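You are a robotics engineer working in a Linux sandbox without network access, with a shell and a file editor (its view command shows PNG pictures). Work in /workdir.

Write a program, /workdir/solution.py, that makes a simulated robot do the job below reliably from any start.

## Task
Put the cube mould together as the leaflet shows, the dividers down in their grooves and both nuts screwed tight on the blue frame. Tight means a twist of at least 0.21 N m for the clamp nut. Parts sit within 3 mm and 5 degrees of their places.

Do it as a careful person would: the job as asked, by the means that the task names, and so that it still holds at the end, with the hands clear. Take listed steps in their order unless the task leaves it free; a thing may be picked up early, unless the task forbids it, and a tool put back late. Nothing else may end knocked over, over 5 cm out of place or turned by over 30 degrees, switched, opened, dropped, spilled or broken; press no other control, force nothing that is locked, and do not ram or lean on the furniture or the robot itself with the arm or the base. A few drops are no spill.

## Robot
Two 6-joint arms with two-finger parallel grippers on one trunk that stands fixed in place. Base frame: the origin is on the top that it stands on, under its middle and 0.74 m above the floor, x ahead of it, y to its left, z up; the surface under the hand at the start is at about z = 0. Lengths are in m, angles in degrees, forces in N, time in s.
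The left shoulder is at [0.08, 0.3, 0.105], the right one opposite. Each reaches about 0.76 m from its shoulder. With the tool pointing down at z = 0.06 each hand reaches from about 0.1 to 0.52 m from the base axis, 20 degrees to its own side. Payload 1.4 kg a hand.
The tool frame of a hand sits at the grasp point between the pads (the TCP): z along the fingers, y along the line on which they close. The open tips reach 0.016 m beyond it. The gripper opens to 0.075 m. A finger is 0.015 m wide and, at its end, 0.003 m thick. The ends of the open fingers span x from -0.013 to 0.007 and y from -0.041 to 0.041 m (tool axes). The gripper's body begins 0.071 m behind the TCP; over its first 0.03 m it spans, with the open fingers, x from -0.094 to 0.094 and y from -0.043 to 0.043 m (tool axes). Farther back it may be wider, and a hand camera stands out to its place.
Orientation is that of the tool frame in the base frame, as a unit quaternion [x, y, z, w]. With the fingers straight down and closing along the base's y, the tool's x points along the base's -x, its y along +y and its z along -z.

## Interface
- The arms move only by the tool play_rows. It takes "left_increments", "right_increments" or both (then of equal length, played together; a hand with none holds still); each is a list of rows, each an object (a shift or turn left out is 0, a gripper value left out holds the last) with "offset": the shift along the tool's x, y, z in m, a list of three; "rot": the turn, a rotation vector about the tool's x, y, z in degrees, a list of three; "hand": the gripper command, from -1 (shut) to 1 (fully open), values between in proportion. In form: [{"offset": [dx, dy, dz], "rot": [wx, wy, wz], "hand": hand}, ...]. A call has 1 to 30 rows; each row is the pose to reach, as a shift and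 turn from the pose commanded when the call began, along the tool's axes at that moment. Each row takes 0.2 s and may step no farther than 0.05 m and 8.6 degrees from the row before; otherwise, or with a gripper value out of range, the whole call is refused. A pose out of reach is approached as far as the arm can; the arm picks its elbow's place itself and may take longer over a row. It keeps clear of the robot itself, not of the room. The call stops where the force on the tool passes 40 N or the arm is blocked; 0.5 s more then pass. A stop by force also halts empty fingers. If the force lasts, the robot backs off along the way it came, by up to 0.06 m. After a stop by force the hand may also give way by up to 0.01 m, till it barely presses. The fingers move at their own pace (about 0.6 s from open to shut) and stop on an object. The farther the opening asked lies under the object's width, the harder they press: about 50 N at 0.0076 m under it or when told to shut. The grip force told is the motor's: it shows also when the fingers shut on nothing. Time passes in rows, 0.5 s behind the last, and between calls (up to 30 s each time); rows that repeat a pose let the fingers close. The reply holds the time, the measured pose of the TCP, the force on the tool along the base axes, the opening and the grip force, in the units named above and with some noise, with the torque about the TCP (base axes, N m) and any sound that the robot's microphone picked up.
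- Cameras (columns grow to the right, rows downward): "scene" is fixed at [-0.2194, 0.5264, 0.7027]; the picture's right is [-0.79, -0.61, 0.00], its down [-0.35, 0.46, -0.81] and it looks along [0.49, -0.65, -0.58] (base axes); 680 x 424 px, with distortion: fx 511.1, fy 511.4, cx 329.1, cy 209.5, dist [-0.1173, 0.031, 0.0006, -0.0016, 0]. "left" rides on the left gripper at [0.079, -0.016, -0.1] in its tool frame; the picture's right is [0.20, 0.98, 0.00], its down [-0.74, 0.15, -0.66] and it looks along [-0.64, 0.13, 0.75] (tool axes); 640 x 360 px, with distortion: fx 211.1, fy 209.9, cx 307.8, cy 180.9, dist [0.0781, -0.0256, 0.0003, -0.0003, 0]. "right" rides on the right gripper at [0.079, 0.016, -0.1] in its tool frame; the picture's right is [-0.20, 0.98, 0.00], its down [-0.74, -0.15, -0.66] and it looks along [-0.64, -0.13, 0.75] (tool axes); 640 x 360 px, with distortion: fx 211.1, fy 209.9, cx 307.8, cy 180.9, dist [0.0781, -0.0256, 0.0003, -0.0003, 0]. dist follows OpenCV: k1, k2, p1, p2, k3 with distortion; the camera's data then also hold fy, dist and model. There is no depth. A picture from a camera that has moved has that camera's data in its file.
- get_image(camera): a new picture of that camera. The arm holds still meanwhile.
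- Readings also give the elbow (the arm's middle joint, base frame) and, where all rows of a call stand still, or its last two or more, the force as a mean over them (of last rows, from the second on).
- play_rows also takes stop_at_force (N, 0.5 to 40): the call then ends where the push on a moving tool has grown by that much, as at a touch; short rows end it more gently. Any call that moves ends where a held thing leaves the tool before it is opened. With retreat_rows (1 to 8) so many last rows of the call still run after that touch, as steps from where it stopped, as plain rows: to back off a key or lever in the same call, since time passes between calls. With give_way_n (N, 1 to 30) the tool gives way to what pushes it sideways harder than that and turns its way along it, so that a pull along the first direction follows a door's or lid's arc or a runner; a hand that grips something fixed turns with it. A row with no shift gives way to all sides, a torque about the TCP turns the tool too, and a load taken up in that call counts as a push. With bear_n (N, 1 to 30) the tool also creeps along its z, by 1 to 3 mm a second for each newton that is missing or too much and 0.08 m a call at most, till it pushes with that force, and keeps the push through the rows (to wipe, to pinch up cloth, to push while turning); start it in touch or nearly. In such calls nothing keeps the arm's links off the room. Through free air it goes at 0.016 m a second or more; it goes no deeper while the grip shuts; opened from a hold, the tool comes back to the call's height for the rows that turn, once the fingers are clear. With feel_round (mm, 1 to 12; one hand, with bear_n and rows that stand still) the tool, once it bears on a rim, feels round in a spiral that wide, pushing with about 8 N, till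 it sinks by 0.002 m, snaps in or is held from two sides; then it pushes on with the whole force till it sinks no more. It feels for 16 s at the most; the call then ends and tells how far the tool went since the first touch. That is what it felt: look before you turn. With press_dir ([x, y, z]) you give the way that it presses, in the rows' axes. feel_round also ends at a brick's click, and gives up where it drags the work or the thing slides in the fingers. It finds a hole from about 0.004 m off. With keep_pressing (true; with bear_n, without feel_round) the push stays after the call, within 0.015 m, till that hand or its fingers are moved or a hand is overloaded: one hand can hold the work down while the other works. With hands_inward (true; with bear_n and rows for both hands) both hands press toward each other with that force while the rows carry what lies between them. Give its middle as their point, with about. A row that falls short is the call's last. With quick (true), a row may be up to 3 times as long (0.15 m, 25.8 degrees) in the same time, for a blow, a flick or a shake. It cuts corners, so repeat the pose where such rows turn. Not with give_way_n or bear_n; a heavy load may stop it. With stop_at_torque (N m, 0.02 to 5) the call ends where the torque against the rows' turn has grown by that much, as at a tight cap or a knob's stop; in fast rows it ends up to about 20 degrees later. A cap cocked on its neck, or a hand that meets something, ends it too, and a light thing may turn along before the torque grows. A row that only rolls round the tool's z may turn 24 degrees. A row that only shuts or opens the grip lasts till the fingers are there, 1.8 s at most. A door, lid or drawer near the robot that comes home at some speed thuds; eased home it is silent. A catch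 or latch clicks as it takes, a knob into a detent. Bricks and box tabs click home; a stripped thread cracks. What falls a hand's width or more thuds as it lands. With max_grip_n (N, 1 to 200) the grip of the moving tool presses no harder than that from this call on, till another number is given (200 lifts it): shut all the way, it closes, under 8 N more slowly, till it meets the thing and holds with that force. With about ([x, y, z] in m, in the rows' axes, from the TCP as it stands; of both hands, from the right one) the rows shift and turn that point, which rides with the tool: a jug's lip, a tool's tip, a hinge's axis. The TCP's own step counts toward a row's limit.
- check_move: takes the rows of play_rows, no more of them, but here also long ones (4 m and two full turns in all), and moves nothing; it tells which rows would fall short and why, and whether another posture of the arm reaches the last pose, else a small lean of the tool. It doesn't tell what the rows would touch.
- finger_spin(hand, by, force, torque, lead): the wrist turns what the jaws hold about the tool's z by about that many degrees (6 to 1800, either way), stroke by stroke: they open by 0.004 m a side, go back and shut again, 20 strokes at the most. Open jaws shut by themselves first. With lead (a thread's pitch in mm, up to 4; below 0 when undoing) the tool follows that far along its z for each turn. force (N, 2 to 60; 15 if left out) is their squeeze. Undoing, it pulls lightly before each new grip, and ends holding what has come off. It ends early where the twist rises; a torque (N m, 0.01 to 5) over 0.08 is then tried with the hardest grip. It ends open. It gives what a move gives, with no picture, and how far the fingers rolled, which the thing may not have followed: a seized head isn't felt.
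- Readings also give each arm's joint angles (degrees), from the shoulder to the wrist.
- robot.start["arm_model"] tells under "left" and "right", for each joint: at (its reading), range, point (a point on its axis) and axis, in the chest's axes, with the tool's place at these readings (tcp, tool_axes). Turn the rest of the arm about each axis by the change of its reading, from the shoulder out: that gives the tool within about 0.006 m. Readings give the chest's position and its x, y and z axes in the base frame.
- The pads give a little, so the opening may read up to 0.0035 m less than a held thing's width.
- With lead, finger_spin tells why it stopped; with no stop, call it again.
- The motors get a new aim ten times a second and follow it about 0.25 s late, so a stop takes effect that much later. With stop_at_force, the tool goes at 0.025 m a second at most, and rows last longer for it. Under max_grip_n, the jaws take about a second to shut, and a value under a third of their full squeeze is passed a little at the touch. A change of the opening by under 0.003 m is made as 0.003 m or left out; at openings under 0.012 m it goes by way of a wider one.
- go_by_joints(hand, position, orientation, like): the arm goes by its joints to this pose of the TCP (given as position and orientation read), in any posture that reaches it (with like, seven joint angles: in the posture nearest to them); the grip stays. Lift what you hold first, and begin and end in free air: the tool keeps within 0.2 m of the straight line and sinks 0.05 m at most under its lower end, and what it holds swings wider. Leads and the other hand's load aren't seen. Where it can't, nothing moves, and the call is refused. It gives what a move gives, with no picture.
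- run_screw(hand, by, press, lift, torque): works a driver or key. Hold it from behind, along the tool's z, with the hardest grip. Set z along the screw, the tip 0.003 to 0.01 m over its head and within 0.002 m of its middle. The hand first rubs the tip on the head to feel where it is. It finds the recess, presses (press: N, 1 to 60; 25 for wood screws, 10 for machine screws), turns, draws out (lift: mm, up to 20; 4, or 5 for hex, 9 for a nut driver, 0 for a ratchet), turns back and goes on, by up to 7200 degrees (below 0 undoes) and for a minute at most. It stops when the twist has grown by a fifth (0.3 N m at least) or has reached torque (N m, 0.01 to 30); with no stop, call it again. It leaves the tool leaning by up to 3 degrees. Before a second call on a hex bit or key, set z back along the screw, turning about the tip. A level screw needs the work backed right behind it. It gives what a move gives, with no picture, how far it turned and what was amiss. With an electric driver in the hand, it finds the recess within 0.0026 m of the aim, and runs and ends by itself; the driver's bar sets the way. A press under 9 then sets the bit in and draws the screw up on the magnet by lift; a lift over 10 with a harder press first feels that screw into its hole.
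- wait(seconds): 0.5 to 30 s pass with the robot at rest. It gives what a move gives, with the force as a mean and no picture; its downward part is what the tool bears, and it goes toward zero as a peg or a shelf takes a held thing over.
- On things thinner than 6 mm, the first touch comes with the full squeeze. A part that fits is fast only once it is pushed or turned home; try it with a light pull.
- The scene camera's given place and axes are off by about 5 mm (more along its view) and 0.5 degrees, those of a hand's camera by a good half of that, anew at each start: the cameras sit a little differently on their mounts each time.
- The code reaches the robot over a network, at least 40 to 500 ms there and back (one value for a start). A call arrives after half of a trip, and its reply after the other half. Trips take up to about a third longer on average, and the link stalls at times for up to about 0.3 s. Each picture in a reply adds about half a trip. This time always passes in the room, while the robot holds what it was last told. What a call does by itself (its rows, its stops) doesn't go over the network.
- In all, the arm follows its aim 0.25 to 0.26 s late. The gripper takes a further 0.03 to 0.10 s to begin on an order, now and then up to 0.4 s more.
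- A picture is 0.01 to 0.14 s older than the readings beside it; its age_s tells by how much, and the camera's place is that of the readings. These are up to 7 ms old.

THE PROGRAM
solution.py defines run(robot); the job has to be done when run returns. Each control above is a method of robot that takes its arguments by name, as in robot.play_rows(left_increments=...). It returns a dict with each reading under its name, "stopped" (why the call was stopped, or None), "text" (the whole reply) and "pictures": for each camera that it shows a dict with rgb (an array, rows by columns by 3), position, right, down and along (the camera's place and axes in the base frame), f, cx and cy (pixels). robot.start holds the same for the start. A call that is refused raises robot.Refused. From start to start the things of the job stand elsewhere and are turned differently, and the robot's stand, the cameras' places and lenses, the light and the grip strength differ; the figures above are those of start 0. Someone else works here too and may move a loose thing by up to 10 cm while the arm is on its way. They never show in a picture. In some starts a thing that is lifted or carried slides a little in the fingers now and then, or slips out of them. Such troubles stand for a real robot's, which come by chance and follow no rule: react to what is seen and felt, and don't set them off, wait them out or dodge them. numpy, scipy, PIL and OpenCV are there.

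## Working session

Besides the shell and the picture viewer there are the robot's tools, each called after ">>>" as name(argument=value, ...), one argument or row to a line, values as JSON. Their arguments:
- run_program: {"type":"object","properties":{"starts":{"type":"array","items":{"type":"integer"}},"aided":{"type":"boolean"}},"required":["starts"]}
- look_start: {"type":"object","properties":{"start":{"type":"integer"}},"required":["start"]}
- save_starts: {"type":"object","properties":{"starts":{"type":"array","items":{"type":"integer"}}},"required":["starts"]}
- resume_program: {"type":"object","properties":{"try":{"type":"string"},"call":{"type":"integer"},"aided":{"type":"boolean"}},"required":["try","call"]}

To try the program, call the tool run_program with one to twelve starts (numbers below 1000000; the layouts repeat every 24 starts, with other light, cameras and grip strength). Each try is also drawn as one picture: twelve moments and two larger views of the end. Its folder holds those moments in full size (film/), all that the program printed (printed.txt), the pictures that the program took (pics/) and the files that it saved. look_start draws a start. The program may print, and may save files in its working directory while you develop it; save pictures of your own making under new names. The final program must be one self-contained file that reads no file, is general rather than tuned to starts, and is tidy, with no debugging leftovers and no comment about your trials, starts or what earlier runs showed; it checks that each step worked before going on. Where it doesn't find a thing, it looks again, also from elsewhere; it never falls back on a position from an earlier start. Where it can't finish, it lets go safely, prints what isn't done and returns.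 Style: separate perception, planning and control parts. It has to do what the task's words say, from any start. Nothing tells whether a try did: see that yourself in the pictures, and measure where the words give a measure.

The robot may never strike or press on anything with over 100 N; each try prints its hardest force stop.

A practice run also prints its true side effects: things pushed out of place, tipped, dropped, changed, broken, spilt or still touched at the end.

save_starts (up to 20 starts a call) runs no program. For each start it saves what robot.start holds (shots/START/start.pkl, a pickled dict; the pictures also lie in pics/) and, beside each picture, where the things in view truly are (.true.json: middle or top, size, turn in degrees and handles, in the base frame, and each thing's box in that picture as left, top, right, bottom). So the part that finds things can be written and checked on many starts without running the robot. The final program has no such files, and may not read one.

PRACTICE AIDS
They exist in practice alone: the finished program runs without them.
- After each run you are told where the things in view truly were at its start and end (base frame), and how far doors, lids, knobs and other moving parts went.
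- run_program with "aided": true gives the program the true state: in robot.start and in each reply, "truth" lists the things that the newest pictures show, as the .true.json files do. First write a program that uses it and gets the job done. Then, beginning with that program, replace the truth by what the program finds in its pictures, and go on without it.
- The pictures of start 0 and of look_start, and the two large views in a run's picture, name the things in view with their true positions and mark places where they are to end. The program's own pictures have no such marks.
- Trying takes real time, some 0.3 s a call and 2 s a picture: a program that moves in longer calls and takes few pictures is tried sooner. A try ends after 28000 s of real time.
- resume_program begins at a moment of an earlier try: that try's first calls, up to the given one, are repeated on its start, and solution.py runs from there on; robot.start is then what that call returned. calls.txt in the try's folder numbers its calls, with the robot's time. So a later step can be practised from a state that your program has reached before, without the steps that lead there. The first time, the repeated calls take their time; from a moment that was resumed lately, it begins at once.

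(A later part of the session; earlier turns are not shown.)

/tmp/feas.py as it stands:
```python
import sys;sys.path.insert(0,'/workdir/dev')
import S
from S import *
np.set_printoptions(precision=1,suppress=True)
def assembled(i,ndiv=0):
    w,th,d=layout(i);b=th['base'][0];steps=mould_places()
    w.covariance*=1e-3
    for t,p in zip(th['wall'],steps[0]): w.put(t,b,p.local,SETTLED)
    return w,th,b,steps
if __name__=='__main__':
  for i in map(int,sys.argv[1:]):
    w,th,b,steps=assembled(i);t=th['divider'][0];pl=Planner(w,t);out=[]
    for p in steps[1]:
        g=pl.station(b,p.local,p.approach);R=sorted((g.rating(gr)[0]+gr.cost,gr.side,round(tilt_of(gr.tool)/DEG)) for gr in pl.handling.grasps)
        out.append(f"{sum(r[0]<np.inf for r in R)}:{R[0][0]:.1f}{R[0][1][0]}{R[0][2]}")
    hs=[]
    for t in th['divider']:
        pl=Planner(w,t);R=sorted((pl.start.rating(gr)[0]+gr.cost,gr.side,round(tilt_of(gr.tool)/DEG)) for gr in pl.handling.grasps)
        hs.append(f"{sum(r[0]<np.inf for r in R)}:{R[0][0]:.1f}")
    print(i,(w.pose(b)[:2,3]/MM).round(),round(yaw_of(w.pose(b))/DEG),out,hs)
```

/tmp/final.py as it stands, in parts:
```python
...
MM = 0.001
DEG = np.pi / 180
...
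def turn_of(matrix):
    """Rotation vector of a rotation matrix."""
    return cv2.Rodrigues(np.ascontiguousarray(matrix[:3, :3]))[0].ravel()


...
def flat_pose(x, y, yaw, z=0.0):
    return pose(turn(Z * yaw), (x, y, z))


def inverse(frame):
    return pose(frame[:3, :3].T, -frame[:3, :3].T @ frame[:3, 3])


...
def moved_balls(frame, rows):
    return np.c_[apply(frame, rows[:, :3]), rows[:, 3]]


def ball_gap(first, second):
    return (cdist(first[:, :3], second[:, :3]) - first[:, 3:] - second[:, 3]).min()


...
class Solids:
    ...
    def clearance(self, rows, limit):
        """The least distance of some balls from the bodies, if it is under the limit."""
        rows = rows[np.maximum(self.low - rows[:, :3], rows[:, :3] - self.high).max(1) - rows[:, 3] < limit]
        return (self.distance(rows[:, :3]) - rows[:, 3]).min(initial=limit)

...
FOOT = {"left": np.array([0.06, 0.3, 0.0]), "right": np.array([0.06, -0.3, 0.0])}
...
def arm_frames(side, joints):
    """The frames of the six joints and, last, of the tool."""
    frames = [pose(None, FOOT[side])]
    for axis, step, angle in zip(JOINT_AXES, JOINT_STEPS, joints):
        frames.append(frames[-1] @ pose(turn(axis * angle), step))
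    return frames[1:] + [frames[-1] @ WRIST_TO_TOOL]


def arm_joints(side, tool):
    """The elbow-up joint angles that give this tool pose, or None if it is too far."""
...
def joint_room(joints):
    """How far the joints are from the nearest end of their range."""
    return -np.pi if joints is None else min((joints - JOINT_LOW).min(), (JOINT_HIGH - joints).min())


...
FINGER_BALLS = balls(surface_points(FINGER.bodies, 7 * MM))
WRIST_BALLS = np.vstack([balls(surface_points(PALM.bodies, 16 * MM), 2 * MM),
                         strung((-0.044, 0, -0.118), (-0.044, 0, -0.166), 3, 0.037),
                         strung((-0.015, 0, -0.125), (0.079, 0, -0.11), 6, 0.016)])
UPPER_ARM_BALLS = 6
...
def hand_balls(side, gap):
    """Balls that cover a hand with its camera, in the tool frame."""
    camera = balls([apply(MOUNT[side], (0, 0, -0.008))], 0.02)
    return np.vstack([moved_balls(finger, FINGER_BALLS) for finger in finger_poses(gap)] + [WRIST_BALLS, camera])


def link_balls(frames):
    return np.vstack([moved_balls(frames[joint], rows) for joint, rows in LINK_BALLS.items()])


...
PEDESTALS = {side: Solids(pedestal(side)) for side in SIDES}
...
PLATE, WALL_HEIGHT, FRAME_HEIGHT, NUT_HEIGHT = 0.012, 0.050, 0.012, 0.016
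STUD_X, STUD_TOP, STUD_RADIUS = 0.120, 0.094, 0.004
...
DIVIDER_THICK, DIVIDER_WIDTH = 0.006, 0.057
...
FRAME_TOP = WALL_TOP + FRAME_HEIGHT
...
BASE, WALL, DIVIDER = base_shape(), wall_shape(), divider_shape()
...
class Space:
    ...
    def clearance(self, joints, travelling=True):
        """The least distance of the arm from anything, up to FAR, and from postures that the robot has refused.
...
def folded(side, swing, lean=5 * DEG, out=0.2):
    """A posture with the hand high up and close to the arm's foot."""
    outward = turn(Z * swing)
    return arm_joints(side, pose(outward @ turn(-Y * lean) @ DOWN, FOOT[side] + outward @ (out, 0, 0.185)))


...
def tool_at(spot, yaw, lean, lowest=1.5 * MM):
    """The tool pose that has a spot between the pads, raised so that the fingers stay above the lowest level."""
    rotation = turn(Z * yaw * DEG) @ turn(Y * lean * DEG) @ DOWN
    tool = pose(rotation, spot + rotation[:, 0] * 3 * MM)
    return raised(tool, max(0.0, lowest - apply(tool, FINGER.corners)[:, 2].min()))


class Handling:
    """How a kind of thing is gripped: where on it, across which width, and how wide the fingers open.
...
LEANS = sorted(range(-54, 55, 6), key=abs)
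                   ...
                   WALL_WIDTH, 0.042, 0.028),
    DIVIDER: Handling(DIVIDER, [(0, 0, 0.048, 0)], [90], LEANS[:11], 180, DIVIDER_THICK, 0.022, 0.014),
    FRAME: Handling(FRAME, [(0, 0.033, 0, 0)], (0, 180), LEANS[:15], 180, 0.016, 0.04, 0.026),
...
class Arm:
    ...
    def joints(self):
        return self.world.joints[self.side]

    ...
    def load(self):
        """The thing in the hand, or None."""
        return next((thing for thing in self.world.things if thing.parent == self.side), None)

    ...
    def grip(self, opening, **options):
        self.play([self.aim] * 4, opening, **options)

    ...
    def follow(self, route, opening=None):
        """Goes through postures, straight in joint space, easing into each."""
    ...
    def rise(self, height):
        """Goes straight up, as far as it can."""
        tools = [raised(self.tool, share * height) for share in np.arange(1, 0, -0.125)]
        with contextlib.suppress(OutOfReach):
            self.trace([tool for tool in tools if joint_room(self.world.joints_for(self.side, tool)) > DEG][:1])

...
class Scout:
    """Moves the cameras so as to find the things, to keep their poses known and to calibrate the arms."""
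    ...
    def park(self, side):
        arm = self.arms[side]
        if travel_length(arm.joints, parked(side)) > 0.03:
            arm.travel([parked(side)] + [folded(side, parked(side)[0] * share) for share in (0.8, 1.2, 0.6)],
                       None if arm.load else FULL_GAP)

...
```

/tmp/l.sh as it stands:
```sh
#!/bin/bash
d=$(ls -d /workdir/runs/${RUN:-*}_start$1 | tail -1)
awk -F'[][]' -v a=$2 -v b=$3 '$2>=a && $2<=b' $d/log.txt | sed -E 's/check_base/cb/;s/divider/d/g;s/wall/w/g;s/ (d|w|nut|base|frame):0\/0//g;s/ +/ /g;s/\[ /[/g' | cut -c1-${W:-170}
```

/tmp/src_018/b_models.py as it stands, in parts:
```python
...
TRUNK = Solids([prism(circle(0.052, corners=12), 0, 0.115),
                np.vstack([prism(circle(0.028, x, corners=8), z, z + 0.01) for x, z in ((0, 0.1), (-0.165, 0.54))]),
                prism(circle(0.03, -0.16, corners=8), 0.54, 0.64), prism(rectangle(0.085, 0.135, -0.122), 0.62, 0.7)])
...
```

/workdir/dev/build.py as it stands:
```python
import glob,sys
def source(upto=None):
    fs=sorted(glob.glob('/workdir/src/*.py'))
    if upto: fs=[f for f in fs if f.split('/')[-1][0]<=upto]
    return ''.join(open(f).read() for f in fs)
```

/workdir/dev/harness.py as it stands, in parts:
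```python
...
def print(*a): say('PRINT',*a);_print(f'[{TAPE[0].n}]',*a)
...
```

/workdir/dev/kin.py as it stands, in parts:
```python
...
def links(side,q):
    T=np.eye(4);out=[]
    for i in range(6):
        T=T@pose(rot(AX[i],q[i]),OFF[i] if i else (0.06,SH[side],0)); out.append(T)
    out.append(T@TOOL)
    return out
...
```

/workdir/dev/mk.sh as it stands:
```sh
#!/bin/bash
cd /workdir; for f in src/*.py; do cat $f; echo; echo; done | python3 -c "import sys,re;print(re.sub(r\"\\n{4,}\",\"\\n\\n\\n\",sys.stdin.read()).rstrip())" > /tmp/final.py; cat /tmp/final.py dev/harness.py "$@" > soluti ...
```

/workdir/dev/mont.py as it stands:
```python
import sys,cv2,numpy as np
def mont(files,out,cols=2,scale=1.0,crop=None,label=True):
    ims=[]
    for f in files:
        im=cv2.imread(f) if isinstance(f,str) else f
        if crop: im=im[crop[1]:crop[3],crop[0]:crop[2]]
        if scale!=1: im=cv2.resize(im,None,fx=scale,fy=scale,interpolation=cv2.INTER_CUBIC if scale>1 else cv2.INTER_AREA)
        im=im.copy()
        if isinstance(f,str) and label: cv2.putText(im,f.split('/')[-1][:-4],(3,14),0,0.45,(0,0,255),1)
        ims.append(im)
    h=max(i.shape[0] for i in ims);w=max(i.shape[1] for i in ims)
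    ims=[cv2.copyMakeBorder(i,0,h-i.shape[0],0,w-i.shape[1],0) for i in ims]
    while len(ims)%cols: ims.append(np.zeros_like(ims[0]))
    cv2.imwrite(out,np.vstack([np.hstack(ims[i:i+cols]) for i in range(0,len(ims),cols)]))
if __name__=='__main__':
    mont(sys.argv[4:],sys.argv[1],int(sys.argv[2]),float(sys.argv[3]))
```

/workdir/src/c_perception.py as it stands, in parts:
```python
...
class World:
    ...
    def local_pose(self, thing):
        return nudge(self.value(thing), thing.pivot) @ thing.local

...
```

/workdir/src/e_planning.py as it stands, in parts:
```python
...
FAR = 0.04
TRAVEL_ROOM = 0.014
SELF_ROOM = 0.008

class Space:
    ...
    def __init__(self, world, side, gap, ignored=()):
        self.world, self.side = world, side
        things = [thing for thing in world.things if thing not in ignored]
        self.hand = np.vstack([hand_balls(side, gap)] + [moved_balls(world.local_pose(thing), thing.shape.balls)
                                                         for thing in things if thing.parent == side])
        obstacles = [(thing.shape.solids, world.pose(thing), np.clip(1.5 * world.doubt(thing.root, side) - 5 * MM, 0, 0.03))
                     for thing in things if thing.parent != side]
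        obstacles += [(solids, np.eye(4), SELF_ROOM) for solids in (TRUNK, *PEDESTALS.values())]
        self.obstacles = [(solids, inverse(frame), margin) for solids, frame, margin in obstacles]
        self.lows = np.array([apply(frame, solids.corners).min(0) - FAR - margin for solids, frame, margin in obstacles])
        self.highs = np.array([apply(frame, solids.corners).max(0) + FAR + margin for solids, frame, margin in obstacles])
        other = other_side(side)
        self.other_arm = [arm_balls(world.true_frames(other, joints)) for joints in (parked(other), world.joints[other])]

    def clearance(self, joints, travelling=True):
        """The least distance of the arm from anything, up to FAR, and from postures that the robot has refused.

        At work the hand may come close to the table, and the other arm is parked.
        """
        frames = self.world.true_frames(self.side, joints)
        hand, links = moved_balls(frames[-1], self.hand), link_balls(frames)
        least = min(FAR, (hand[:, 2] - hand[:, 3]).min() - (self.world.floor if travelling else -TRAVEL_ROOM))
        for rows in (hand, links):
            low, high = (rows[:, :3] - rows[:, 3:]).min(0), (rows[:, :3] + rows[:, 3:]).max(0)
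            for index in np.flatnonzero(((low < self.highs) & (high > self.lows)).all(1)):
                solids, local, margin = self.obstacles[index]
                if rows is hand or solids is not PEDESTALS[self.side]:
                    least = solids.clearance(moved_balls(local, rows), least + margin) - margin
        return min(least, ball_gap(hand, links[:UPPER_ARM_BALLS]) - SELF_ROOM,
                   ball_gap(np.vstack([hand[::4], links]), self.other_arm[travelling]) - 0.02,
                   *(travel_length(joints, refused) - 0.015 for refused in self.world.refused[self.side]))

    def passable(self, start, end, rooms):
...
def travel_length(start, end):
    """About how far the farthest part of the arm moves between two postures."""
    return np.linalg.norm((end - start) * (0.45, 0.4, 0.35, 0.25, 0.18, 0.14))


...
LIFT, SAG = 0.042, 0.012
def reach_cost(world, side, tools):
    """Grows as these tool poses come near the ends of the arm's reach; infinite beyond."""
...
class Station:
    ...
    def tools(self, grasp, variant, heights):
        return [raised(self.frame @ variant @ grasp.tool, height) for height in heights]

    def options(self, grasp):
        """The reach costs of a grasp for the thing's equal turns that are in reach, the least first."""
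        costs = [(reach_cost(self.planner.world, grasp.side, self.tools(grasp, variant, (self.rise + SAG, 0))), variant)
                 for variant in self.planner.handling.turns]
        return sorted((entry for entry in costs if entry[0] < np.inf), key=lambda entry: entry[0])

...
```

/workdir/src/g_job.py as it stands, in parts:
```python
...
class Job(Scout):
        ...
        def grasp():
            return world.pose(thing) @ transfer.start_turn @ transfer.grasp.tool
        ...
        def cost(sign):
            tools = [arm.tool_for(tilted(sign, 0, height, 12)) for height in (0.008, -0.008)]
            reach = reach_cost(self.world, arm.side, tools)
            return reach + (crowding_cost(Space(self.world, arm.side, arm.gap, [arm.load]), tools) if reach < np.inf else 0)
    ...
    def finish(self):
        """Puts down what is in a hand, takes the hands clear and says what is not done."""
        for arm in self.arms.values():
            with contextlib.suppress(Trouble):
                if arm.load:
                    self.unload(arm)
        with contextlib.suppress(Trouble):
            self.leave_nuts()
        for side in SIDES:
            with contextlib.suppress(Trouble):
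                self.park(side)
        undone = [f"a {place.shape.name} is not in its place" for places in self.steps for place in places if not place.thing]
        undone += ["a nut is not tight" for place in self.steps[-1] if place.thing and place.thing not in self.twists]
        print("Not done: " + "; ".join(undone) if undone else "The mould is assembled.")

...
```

>>> run_program(
  starts=[0],
  aided=true,
)

```text
start 0: the program ran to its end; ended at 55 s after 533 calls; force stops 0; side effects: none; picture: runs/019_start0/film.png
truly, at the start (base frame, m): mould base middle [0.215, -0.244, 0.047], turned -106.0 degrees; grooved wall middle [0.313, 0.184, 0.025], turned 15.0 degrees; grooved wall middle [0.232, 0.069, 0.025], turned -7.0 degrees; mould divider middle [0.281, -0.502, 0.035], turned -126.0 degrees; mould divider middle [0.255, -0.537, 0.035], turned -126.0 degrees; mould divider middle [0.204, -0.608, 0.035], turned -126.0 degrees; filling frame middle [0.415, -0.386, 0.006], turned -100.0 degrees; clamp nut middle [0.405, 0.025, 0.008], turned -39.0 degrees; clamp nut middle [0.4, -0.168, 0.008], turned 137.0 degrees; leaflet middle [0.598, -0.259, 0.133], turned -91.0 degrees; divider holder middle [0.242, -0.555, 0.011], turned -126.0 degrees
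truly, at the end (base frame, m): mould base middle [0.215, -0.244, 0.047], turned -106.0 degrees; grooved wall middle [0.313, 0.184, 0.025], turned 15.0 degrees; grooved wall middle [0.232, 0.069, 0.025], turned -7.0 degrees; mould divider middle [0.281, -0.502, 0.035], turned -126.0 degrees; mould divider middle [0.255, -0.537, 0.035], turned -126.0 degrees; mould divider middle [0.23, -0.573, 0.035], turned -126.0 degrees; filling frame middle [0.415, -0.386, 0.006], turned -100.0 degrees; clamp nut middle [0.405, 0.025, 0.008], turned -39.0 degrees; clamp nut middle [0.4, -0.168, 0.008], turned 137.0 degrees; leaflet middle [0.598, -0.259, 0.133], turned -91.0 degrees; divider holder middle [0.242, -0.555, 0.011], turned -126.0 degrees
every row is in reach
```

```bash
cd /workdir && python3 - <<'E'
import sys;sys.path.insert(0,'dev')
from S import *
from collections import Counter
np.set_printoptions(precision=0,suppress=True)
O=pickle.load(open('runs/019_start0/probe.pkl','rb'))
import re
print(Counter(re.sub(r'[-\d.]+','#',o[-1])[:200] for o in O).most_common(6))
bad=[o for o in O if 'every row' not in o[-1]]
for k in range(3):
    for lo in range(0,35,5):
        A=[o for o in O if np.argmin(o[3])==k and lo<=min(o[3])/MM<lo+5]
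        if A: print(k,lo,len(A),sum('every row' not in o[-1] for o in A),end=' | ')
    print()
for o in sorted(bad,key=lambda o:-min(o[3]))[:14]: print(o[0],np.array(o[3])/MM,o[2]/DEG,(o[1][:3,3]-FOOT['right'])/MM,o[-1][:90])
E
```

```text
[('every row is in reach', 457), ("right hand would fall short: row # (row #: the arm would meet the robot's body; short by # m and # degrees; no clear posture reaches the last pose from here; it does with the tool turned by [#, #, #] ", 32), ("right hand would fall short: row # (row #: the arm would meet the robot's body; short by # m and # degrees; no clear posture reaches the last pose from here)", 29), ('right hand would fall short: row # (row #: joint # at its end (# is at the shoulder); short by # m and # degrees; another posture of the arm reaches the last pose)', 2)]
0 0 45 22 | 0 5 54 17 | 0 10 58 9 | 0 15 44 5 | 0 20 54 3 | 0 25 51 0 | 0 30 67 1 | 
1 0 22 3 | 1 5 21 1 | 1 10 10 1 | 1 15 18 0 | 1 20 18 1 | 1 25 11 0 | 1 30 16 0 | 
2 0 2 0 | 2 5 2 0 | 2 10 5 0 | 2 15 6 0 | 2 20 3 0 | 2 25 9 0 | 2 30 4 0 | 
0.022 [ 34.  42. 100.] [-54.  -0.  44.  -7.   6. -84.] [103. -37.  59.] right hand would fall short: row 1 (row 1: joint 4 at its end (1 is at the shoulder); shor
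0.052 [24. 51. 25.] [ 78.  15.  40. -14. -10.  39.] [75. 89. 40.] right hand would fall short: row 1 (row 1: the arm would meet the robot's body; short by 0
0.022 [22. 39. 23.] [ 85.  -8.  45. -17.   7.  47.] [ 21. 101.  50.] right hand would fall short: row 1 (row 1: the arm would meet the robot's body; short by 0
0.052 [ 21.  32. 100.] [ -3.   6.  38.  -4.   6. -47.] [94. 45. 78.] right hand would fall short: row 1 (row 1: joint 4 at its end (1 is at the shoulder); shor
0.052 [ 21.  21. 100.] [ 24.  -0.  45. -16.  19.  46.] [76. 60. 43.] right hand would fall short: row 1 (row 1: the arm would meet the robot's body; short by 0
0.052 [ 20.  51. 100.] [-62.  -7.  48. -15.  -8. -83.] [ 65. -81.  35.] right hand would fall short: row 1 (row 1: the arm would meet the robot's body; short by 0
0.052 [ 19.  40. 100.] [ 19. -15.  49. -12.   6. -79.] [68. 86. 59.] right hand would fall short: row 1 (row 1: the arm would meet the robot's body; short by 0
0.022 [17. 29. 76.] [ 68. -19.  48.  -6.  14.  96.] [34. 79. 59.] right hand would fall short: row 1 (row 1: the arm would meet the robot's body; short by 0
0.052 [ 16.  36. 100.] [ 41. -25.  51. -11.  21. 115.] [69. 89. 51.] right hand would fall short: row 1 (row 1: the arm would meet the robot's body; short by 0
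0.052 [ 15.  48. 100.] [-26. -39.  60. -26. -20. -86.] [103. -69.  35.] right hand would fall short: row 1 (row 1: the arm would meet the robot's body; short by 0
0.052 [14. 21. 84.] [ 60.   3.  46. -20.   5.  38.] [57. 71. 29.] right hand would fall short: row 1 (row 1: the arm would meet the robot's body; short by 0
0.022 [ 18.  13. 100.] [ 45. -11.  45. -13.   0. -19.] [48. 71. 68.] right hand would fall short: row 1 (row 1: the arm would meet the robot's body; short by 0
0.052 [ 13.  48. 100.] [-95.  -5.  56. -25.  15. -65.] [ 74. -86.  22.] right hand would fall short: row 1 (row 1: the arm would meet the robot's body; short by 0
0.052 [ 13.  39. 100.] [-15. -26.  52. -19.   7.  66.] [ 97. -45.  49.] right hand would fall short: row 1 (row 1: the arm would meet the robot's body; short by 0
```

```bash
cd /workdir && export OMP_NUM_THREADS=1 && cat > /tmp/fitped.py <<'E'
import sys;sys.path.insert(0,'dev')
from S import *
from scipy.optimize import differential_evolution
np.set_printoptions(precision=1,suppress=True)
O=[o for o in pickle.load(open('runs/019_start0/probe.pkl','rb')) if 'joint' not in o[-1][:60]]
y=np.array(['every row' not in o[-1] for o in O])
hb={g:hand_balls('right',g) for g in(0.022,0.052)};nf=2*len(FINGER_BALLS);npalm=len(WRIST_BALLS)-9
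H=np.array([moved_balls(o[1],hb[o[0]]) for o in O]);H[:,:,:3]-=FOOT['right']
grp=np.r_[np.zeros(nf),np.ones(npalm),np.full(3,2),np.full(6,3),4].astype(int)
print(H.shape)
# which group is nearest in the refused ones
def dcyl(P,x,r,z0,z1):
    a=np.hypot(P[...,0]-x,P[...,1])-r;b=np.maximum(z0-P[...,2],P[...,2]-z1)
    return np.hypot(np.maximum(a,0),np.maximum(b,0))+np.minimum(np.maximum(a,b),0)-P[...,3]
def dbox(P,x,hx,hy,z0,z1):
    d=np.stack([np.abs(P[...,0]-x)-hx,np.abs(P[...,1])-hy,np.maximum(z0-P[...,2],P[...,2]-z1)],-1)
    return np.linalg.norm(np.maximum(d,0),axis=-1)+np.minimum(d.max(-1),0)-P[...,3]
D=dcyl(H,.005,.046,0,.14);near=D<0.045
G=np.array([D[:,grp==k].min(1) for k in range(5)]).T
for k in range(5):
    m=G.argmin(1)==k
    print('group',k,[(int(lo),int((m&(G.min(1)/MM>=lo)&(G.min(1)/MM<lo+5)).sum()),int((y&m&(G.min(1)/MM>=lo)&(G.min(1)/MM<lo+5)).sum())) for lo in range(0,30,5)])
for i in np.flatnonzero(y&(G.min(1)>0.007)):
    j=D[i].argmin();print(grp[j],round(D[i,j]/MM),H[i,j,:3]/MM,hb[O[i][0]][j,:3]/MM,round(O[i][2][0]/DEG),np.array(O[i][3])/MM)
E
python3 /tmp/fitped.py
```

```text
(518, 922, 4)
group 0 [(0, 17, 12), (5, 15, 6), (10, 22, 8), (15, 21, 3), (20, 22, 3), (25, 23, 1)]
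group 1 [(0, 15, 7), (5, 15, 6), (10, 10, 1), (15, 12, 1), (20, 12, 0), (25, 12, 0)]
group 2 [(0, 0, 0), (5, 0, 0), (10, 0, 0), (15, 0, 0), (20, 0, 0), (25, 0, 0)]
group 3 [(0, 2, 0), (5, 3, 0), (10, 3, 0), (15, 7, 0), (20, 3, 0), (25, 4, 0)]
group 4 [(0, 4, 2), (5, 6, 2), (10, 16, 2), (15, 12, 0), (20, 16, 2), (25, 12, 0)]
4 12 [ 53.7  52.9 158.8] [  83.7   17.4 -105.6] 84 [1.2 3.5 4.6]
0 9 [  5.5  54.6 143.9] [  7.   36.5 -52. ] 61 [ 5.9 18.6 95.3]
4 9 [ 12.1  74.2 118.6] [  83.7   17.4 -105.6] 69 [ 6.6 29.6 68.4]
1 16 [ 22.3  61.6 140.6] [-26.  48. -64.] 68 [16.8 29.3 76.3]
0 15 [47.1 43.6 58.8] [  7.  -13.7  16. ] 54 [ 11.7  33.2 100. ]
0 37 [13.3 82.6 40.7] [ 7.  13.7 16. ] 85 [21.8 38.7 23.2]
4 11 [ 64.    3.4 168.6] [  83.7   17.4 -105.6] 39 [  8.6   0.2 100. ]
1 33 [ 29.   76.9 104.6] [  8.  48. -64.] 77 [12.5 53.8 45.2]
4 21 [-23.8  81.4 144.8] [  83.7   17.4 -105.6] 80 [ 9.8  5.7 19. ]
1 39 [ 19.9  85.5 116.1] [  8.  48. -64.] 76 [12.2 51.7 39.1]
0 12 [11.  58.  50.9] [  7.  -13.7  16. ] 71 [11.1 27.8 58.7]
0 19 [44.2 51.9 57.2] [  7.  -13.7  16. ] 45 [ 18.2  13.1 100. ]
0 26 [21.2 70.5 25.6] [ 7.  13.7 16. ] 82 [ 1.8 46.5  8.3]
0 31 [42.  67.7 18.2] [ 7.  13.7 16. ] 70 [ 6.7 52.8 62.2]
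0 11 [36.5 47.9 86.1] [ 7.  13.7 16. ] 62 [11.6  2.5 88.8]
0 22 [ 50.2 -51.2  32.5] [  7.  -28.7  16. ] -62 [ 19.9  51.3 100. ]
1 10 [ 59.7 -18.4 133.5] [  8.   48.  -76.9] -20 [ 10.8  38.9 100. ]
0 10 [ 45.8 -38.9 117.8] [  0.3  51.5 -70. ] -33 [  7.3  42.9 100. ]
0 22 [ 18.7 -66.5  72.1] [-25.5 -51.5 -52. ] -95 [ 13.   47.6 100. ]
0 12 [ 56.5 -26.2 107.5] [  7.   51.5 -52. ] -15 [ 12.9  39.5 100. ]
1 9 [ 48.8 -37.1 119.4] [   8.  -48. -100.] -56 [  6.7  44.9 100. ]
1 9 [ 46.7 -38.3  88.1] [  8. -48. -64.] -54 [  5.9  13.4 100. ]
4 10 [ 51.5 -57.3 150.1] [  83.7   17.4 -105.6] -65 [  6.1   7.5 100. ]
0 8 [58.3  4.9 25.8] [ 7.  28.7 16. ] -27 [  5.4  27.8 100. ]
1 15 [ 63.  -23.5 128.6] [  -9.  -48. -100.] -26 [ 15.5  48.5 100. ]
0 19 [ 63.5  28.9 118.4] [-38.  -51.5 -52. ] 19 [ 18.8  39.7 100. ]
0 15 [25.8 57.  27.9] [ 7.  28.7 16. ] 60 [14.4 21.2 83.9]
0 33 [53.9 62.4 40.8] [ 7.  28.7 16. ] 78 [24.5 50.7 25.3]
0 21 [48.7 51.1 20.8] [ -6.  -28.7  16. ] 41 [ 8.  44.7 93. ]
0 10 [ 41.3  40.6 144.5] [  7.   48.7 -45.4] 69 [ 6.7 23.4 74.4]
0 16 [ 32.5  56.  121. ] [-45.2  51.5 -52. ] 41 [ 15.9  35.9 100. ]
4 22 [ 88.4 -21.8 150.5] [  83.7   17.4 -105.6] 24 [ 20.7  20.7 100. ]
0 12 [ 49.   38.2 120.1] [-25.5  51.5 -52. ] 52 [ 10.6  33.3 100. ]
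0 11 [62.1 -5.5 94. ] [-39.8 -38.6 -22.4] -13 [  8.7  31.2 100. ]
```

```bash
cd /workdir && cat runs/017_start48/printed.txt | cut -c1-200 | head; W=130 /tmp/l.sh 48 0 2000 | grep take_up | grep -v gap; cat > /tmp/probe.py <<'E'
def _run(robot):
    job=Scout(robot);w=job.world;w.floor=STUD_TOP
    for side,arm in job.arms.items():
        arm.rise(0.03);arm.follow([folded(side,arm.joints[0])])
    job.park('left');arm=job.arms['right']
    B=flat_pose(0.215,-0.244,-106*DEG)
    def test(T):
        q=arm_joints('right',T)
        if joint_room(q)<1.5*DEG: return None
        fr=arm_frames('right',q);H=moved_balls(T,hand_balls('right',arm.gap))
        c=min(PEDESTALS['right'].clearance(H,0.1),ball_gap(H,link_balls(fr)[:UPPER_ARM_BALLS]))
        st=inverse(arm.aim)@T
        t=robot.check_move(right_increments=[{'offset':st[:3,3].tolist(),'rot':(turn_of(st)/DEG).tolist()}])['text']
        return f"{c/MM:.0f}"+('+' if 'every row' in t else '~' if 'another' in t else '-')
    arm.follow([folded('right',-10*DEG,out=0.22)],0.014);arm.grip(0.014)
    for yaw in(0,180):
        for lean in range(-30,31,6):
            r=[test(B@flat_pose(0.084,0,yaw*DEG,PLATE+h)@tool_at(Z*0.048,90,lean)) for h in(0,0.025,0.05,0.068,0.08)]
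            if any(r): _print('div',yaw,lean,r)
    arm.grip(0.042)
    for lean in(-24,-12,0,12,24):
        _print('nut',lean,' '.join(test(B@flat_pose(STUD_X,0,yaw*DEG,FRAME_TOP)@tool_at(Z*0.02,0,lean,4*MM)) or '.' for yaw in range(0,360,15)))
E
dev/mk.sh /tmp/probe.py
```

```text
[111] Trouble: the wall does not go into its place
[318] Trouble: the right arm was stopped: out of reach
[319] Trouble: no way was found to bring a divider to its place
[320] Trouble: no way was found to bring a divider to its place
[320] Trouble: no way was found to bring a divider to its place
[320] Trouble: no way was found to bring a divider to its place
[320] Trouble: no way was found to bring a divider to its place
[320] Trouble: no way was found to bring a divider to its place
[320] Trouble: no way was found to bring a divider to its place
[320] Giving up: no way was found to bring a divider to its place
[44] take_up w right lean 0 at [3. -0. 37.] cost 0.0 -> base (0.000,-0.033,0.012,180)
[168] take_up w left lean 0 at [-3. 0. 37.] cost 0.0 -> table (0.242,0.027,0.000,0)
[185] take_up w right lean 0 at [-3. 0. 37.] cost 0.0 -> base (0.000,0.033,0.012,0)
[207] take_up d right lean 6 at [-0. -2.98 47.69] cost 0.2 -> base (0.028,0.000,0.012,0)
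[231] take_up d right lean 6 at [-0. -2.98 47.69] cost 0.2 -> base (0.084,0.000,0.012,0)
[271] take_up d right lean 6 at [-0. -2.98 47.69] cost 0.2 -> base (-0.028,0.000,0.012,0)
[296] take_up d right lean 0 at [-0. -3. 48.] cost 2.1 -> base (-0.084,0.000,0.012,0)
```

>>> run_program(
  starts=[0],
  aided=true,
)

```text
start 0: the program ran to its end; ended at 21 s after 143 calls; force stops 0; side effects: none; picture: runs/020_start0/film.png
truly, at the start (base frame, m): mould base middle [0.215, -0.244, 0.047], turned -106.0 degrees; grooved wall middle [0.313, 0.184, 0.025], turned 15.0 degrees; grooved wall middle [0.232, 0.069, 0.025], turned -7.0 degrees; mould divider middle [0.281, -0.502, 0.035], turned -126.0 degrees; mould divider middle [0.255, -0.537, 0.035], turned -126.0 degrees; mould divider middle [0.204, -0.608, 0.035], turned -126.0 degrees; filling frame middle [0.415, -0.386, 0.006], turned -100.0 degrees; clamp nut middle [0.405, 0.025, 0.008], turned -39.0 degrees; clamp nut middle [0.4, -0.168, 0.008], turned 137.0 degrees; leaflet middle [0.598, -0.259, 0.133], turned -91.0 degrees; divider holder middle [0.242, -0.555, 0.011], turned -126.0 degrees
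truly, at the end (base frame, m): mould base middle [0.215, -0.244, 0.047], turned -106.0 degrees; grooved wall middle [0.313, 0.184, 0.025], turned 15.0 degrees; grooved wall middle [0.232, 0.069, 0.025], turned -7.0 degrees; mould divider middle [0.281, -0.502, 0.035], turned -126.0 degrees; mould divider middle [0.255, -0.537, 0.035], turned -126.0 degrees; mould divider middle [0.23, -0.573, 0.035], turned -126.0 degrees; mould divider middle [0.204, -0.608, 0.035], turned -126.0 degrees; filling frame middle [0.415, -0.386, 0.006], turned -100.0 degrees; clamp nut middle [0.405, 0.025, 0.008], turned -39.0 degrees; clamp nut middle [0.4, -0.168, 0.008], turned 137.0 degrees; divider holder middle [0.242, -0.555, 0.011], turned -126.0 degrees; leaflet middle [0.598, -0.259, 0.133], turned -91.0 degrees
div 0 -30 ['-42-', '-27-', '-8-', '1+', '7+']
div 0 -24 ['-36-', '-14-', '-3-', '6+', '14+']
div 0 -18 ['-26-', '-8-', '2+', '12+', '19+']
div 0 -12 ['-15-', '-4-', '8+', '17+', '21+']
div 0 -6 ['-4-', '1+', '14+', '19+', '24+']
div 0 0 ['-1-', '7+', '16+', '22+', '28+']
div 0 6 ['4+', '15+', '19+', '26+', '27+']
div 0 12 ['11+', '16+', '22+', '25+', None]
div 0 18 ['18+', '19+', '24+', None, None]
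div 0 24 ['20+', '23+', None, None, None]
div 0 30 ['22+', '25+', None, None, None]
nut -24 32+ 24+ 21+ 11+ -2+ -8- -19- -2- 4+ 21+ 24+ 34+ 34+ . . . . . . . . . . 34+
nut -12 33+ 30+ 30+ 26+ 17+ 1+ -9- 2+ 21+ 30+ 29+ 33+ 32+ 23+ . . . . . . . . 27+ 35+
nut 0 35+ 35+ 39+ 40+ 27+ 13+ 5+ 11+ 27+ 40+ 36+ 35+ 31+ 21+ 9+ . . . . . . 15+ 26+ 33+
nut 12 37+ 40+ 48+ 43+ 30+ 18+ 11+ 14+ 26+ 43+ 41+ 37+ 32+ 19+ 3+ -4- . . . . -4- 12+ 24+ 33+
nut 24 38+ 47+ 57+ 45+ 35+ 25+ 19+ 20+ 27+ 38+ 46+ 39+ 31+ 20+ 2- -21- . . . -27- -10- 13+ 24+ 33+
```

```bash
cd /workdir && cat > dev/ed.py <<'E'
def sub(f,a,b,n=1):
    f='/workdir/'+f;s=open(f).read();assert s.count(a)>=1,(f,a);open(f,'w').write(s.replace(a,b) if n==0 else s.replace(a,b,n))
A,B,C,D,P,F,G,H='src/a_geometry.py','src/b_models.py','src/c_perception.py','src/d_search.py','src/e_planning.py','src/f_arm.py','src/g_job.py','dev/harness.py'
E
python3 - <<'E'
import sys;sys.path.insert(0,'/workdir/dev')
from ed import *
sub(P,'SELF_ROOM = 0.008','SELF_ROOM = 0.004')
sub(P,'''        return min(least, ball_gap(hand, links[:UPPER_ARM_BALLS]) - SELF_ROOM,
                   ball_gap(np.vstack([hand[::4], links]), self.other_arm[travelling]) - 0.02,
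                   *(travel_length(joints, refused) - 0.015 for refused in self.world.refused[self.side]))
''','''        return min(least, ball_gap(hand, links[:UPPER_ARM_BALLS]) - SELF_ROOM, 0.65 * self.read_gap(joints) - MM,
                   ball_gap(np.vstack([hand[::4], links]), self.other_arm[travelling]) - 0.02,
                   *(travel_length(joints, refused) - 0.015 for refused in self.world.refused[self.side]))

    def read_gap(self, joints):
        """The distance of the hand from the robot's body as the robot itself reckons it, from the motors."""
        hand = moved_balls(arm_frames(self.side, joints)[-1], self.bare_hand)
        return min(solids.clearance(hand, 2 * FAR) for solids in (TRUNK, PEDESTALS[self.side]))
''')
sub(P,'''        self.hand = np.vstack([hand_balls(side, gap)] + [moved_balls(world.local_pose(thing), thing.shape.balls)
                                                         for thing in things if thing.parent == side])
''','''        self.bare_hand = hand_balls(side, gap)
        self.hand = np.vstack([self.bare_hand] + [moved_balls(world.local_pose(thing), thing.shape.balls)
                                                  for thing in things if thing.parent == side])
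''')
sub(P,'''        costs = [(reach_cost(self.planner.world, grasp.side, self.tools(grasp, variant, (self.rise + SAG, 0))), variant)
                 for variant in self.planner.handling.turns]
''','''        def cost(variant, heights):
            return reach_cost(self.planner.world, grasp.side, self.tools(grasp, variant, heights))
        costs = [(max(cost(variant, (self.rise, 0)), min(cost(variant, [self.rise + SAG]), 3)), variant)
                 for variant in self.planner.handling.turns]
''')
E
export OMP_NUM_THREADS=1; python3 /tmp/feas.py 0 2 6 7 13 18 23;  dev/mk.sh && (python3 dev/mock.py 0 1 2 3 4 5 6 7 8 9 10 11 > /tmp/m1.txt 2>&1 & python3 dev/mock.py 12 13 14 15 16 17 18 19 20 21 22 23 > /tmp/m2.txt 2>&1; wait; cat /tmp/m1.txt /tmp/m2.txt | grep -v rows | sed 's/The mould is assembled./ok/' | cut -c1-100 | tr '\n' ' ')
```

```text
0 [ 215. -244.] -106 ['9:0.2r6', '8:0.2r6', '8:0.2r6', '1:4.7r12'] ['8:0.0', '8:0.0', '8:0.0', '7:0.0']
2 [395. 221.] 22 ['8:0.2l6', '7:0.2l6', '8:0.3l6', '8:0.9l18'] ['20:0.0', '19:0.0', '19:0.0', '16:0.0']
6 [255. -70.] -76 ['14:0.2r6', '15:0.2r6', '9:0.2r6', '7:0.2r6'] ['9:0.0', '5:0.1', '4:0.1', '7:0.0']
7 [304. -65.] -95 ['13:0.4l6', '11:0.3r6', '10:0.2r6', '7:0.2r6'] ['10:0.0', '6:0.0', '4:0.1', '5:0.1']
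13 [ 336. -172.] -49 ['7:0.2r6', '7:0.2r6', '7:0.2r6', '6:0.2r6'] ['11:0.0', '11:0.1', '11:0.1', '7:0.9']
18 [280. -89.] -105 ['13:0.4l12', '12:0.2r6', '11:0.2r6', '9:0.2r6'] ['4:0.6', '5:0.1', '11:0.0', '11:0.0']
23 [297. -93.] -94 ['12:0.4r12', '11:0.2r6', '10:0.2r6', '8:0.2r6'] ['4:0.1', '11:0.0', '11:0.0', '11:0.0']
0: [520] ok 1: [526] ok 2: [534] ok 3: [555] ok 4: [517] ok 5: [525] ok 6: [512] ok 7: [513] ok 8: [520] ok 9: [515] ok 10: [514] ok 11: [518] ok 12: [524] ok 13: [510] ok 14: [530] ok 15: [518] ok 16: [516] ok 17: [513] ok 18: [516] ok 19: [548] ok 20: [517] ok 21: [533] ok 22: [509] ok 23: [533] ok 
```

```bash
cd /workdir && python3 - <<'E'
import sys;sys.path.insert(0,'/workdir/dev')
from ed import *
sub(P,'Handling(DIVIDER, [(0, 0, 0.048, 0)], [90], LEANS[:11], 180, DIVIDER_THICK, 0.022, 0.014),','''Handling(DIVIDER, [(0, y * MM, 0.048, abs(y) / 7) for y in (0, 7, -7)], [90], LEANS[:11], 180,
                      DIVIDER_THICK, 0.022, 0.014),''')
E
export OMP_NUM_THREADS=1; python3 /tmp/feas.py 0 2; dev/mk.sh; python3 dev/mock.py 0 | tr '\n' ' '
```

```text
0 [ 215. -244.] -106 ['27:0.2r6', '23:0.2r6', '22:0.2r6', '2:4.7r12'] ['24:0.0', '24:0.0', '23:0.0', '21:0.0']
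2 [395. 221.] 22 ['22:0.2l6', '21:0.2l6', '23:0.3l6', '23:0.9l18'] ['59:0.0', '58:0.0', '57:0.0', '49:0.0']
0: [520] The mould is assembled.    rows 3973 [520] cpu 21 
```

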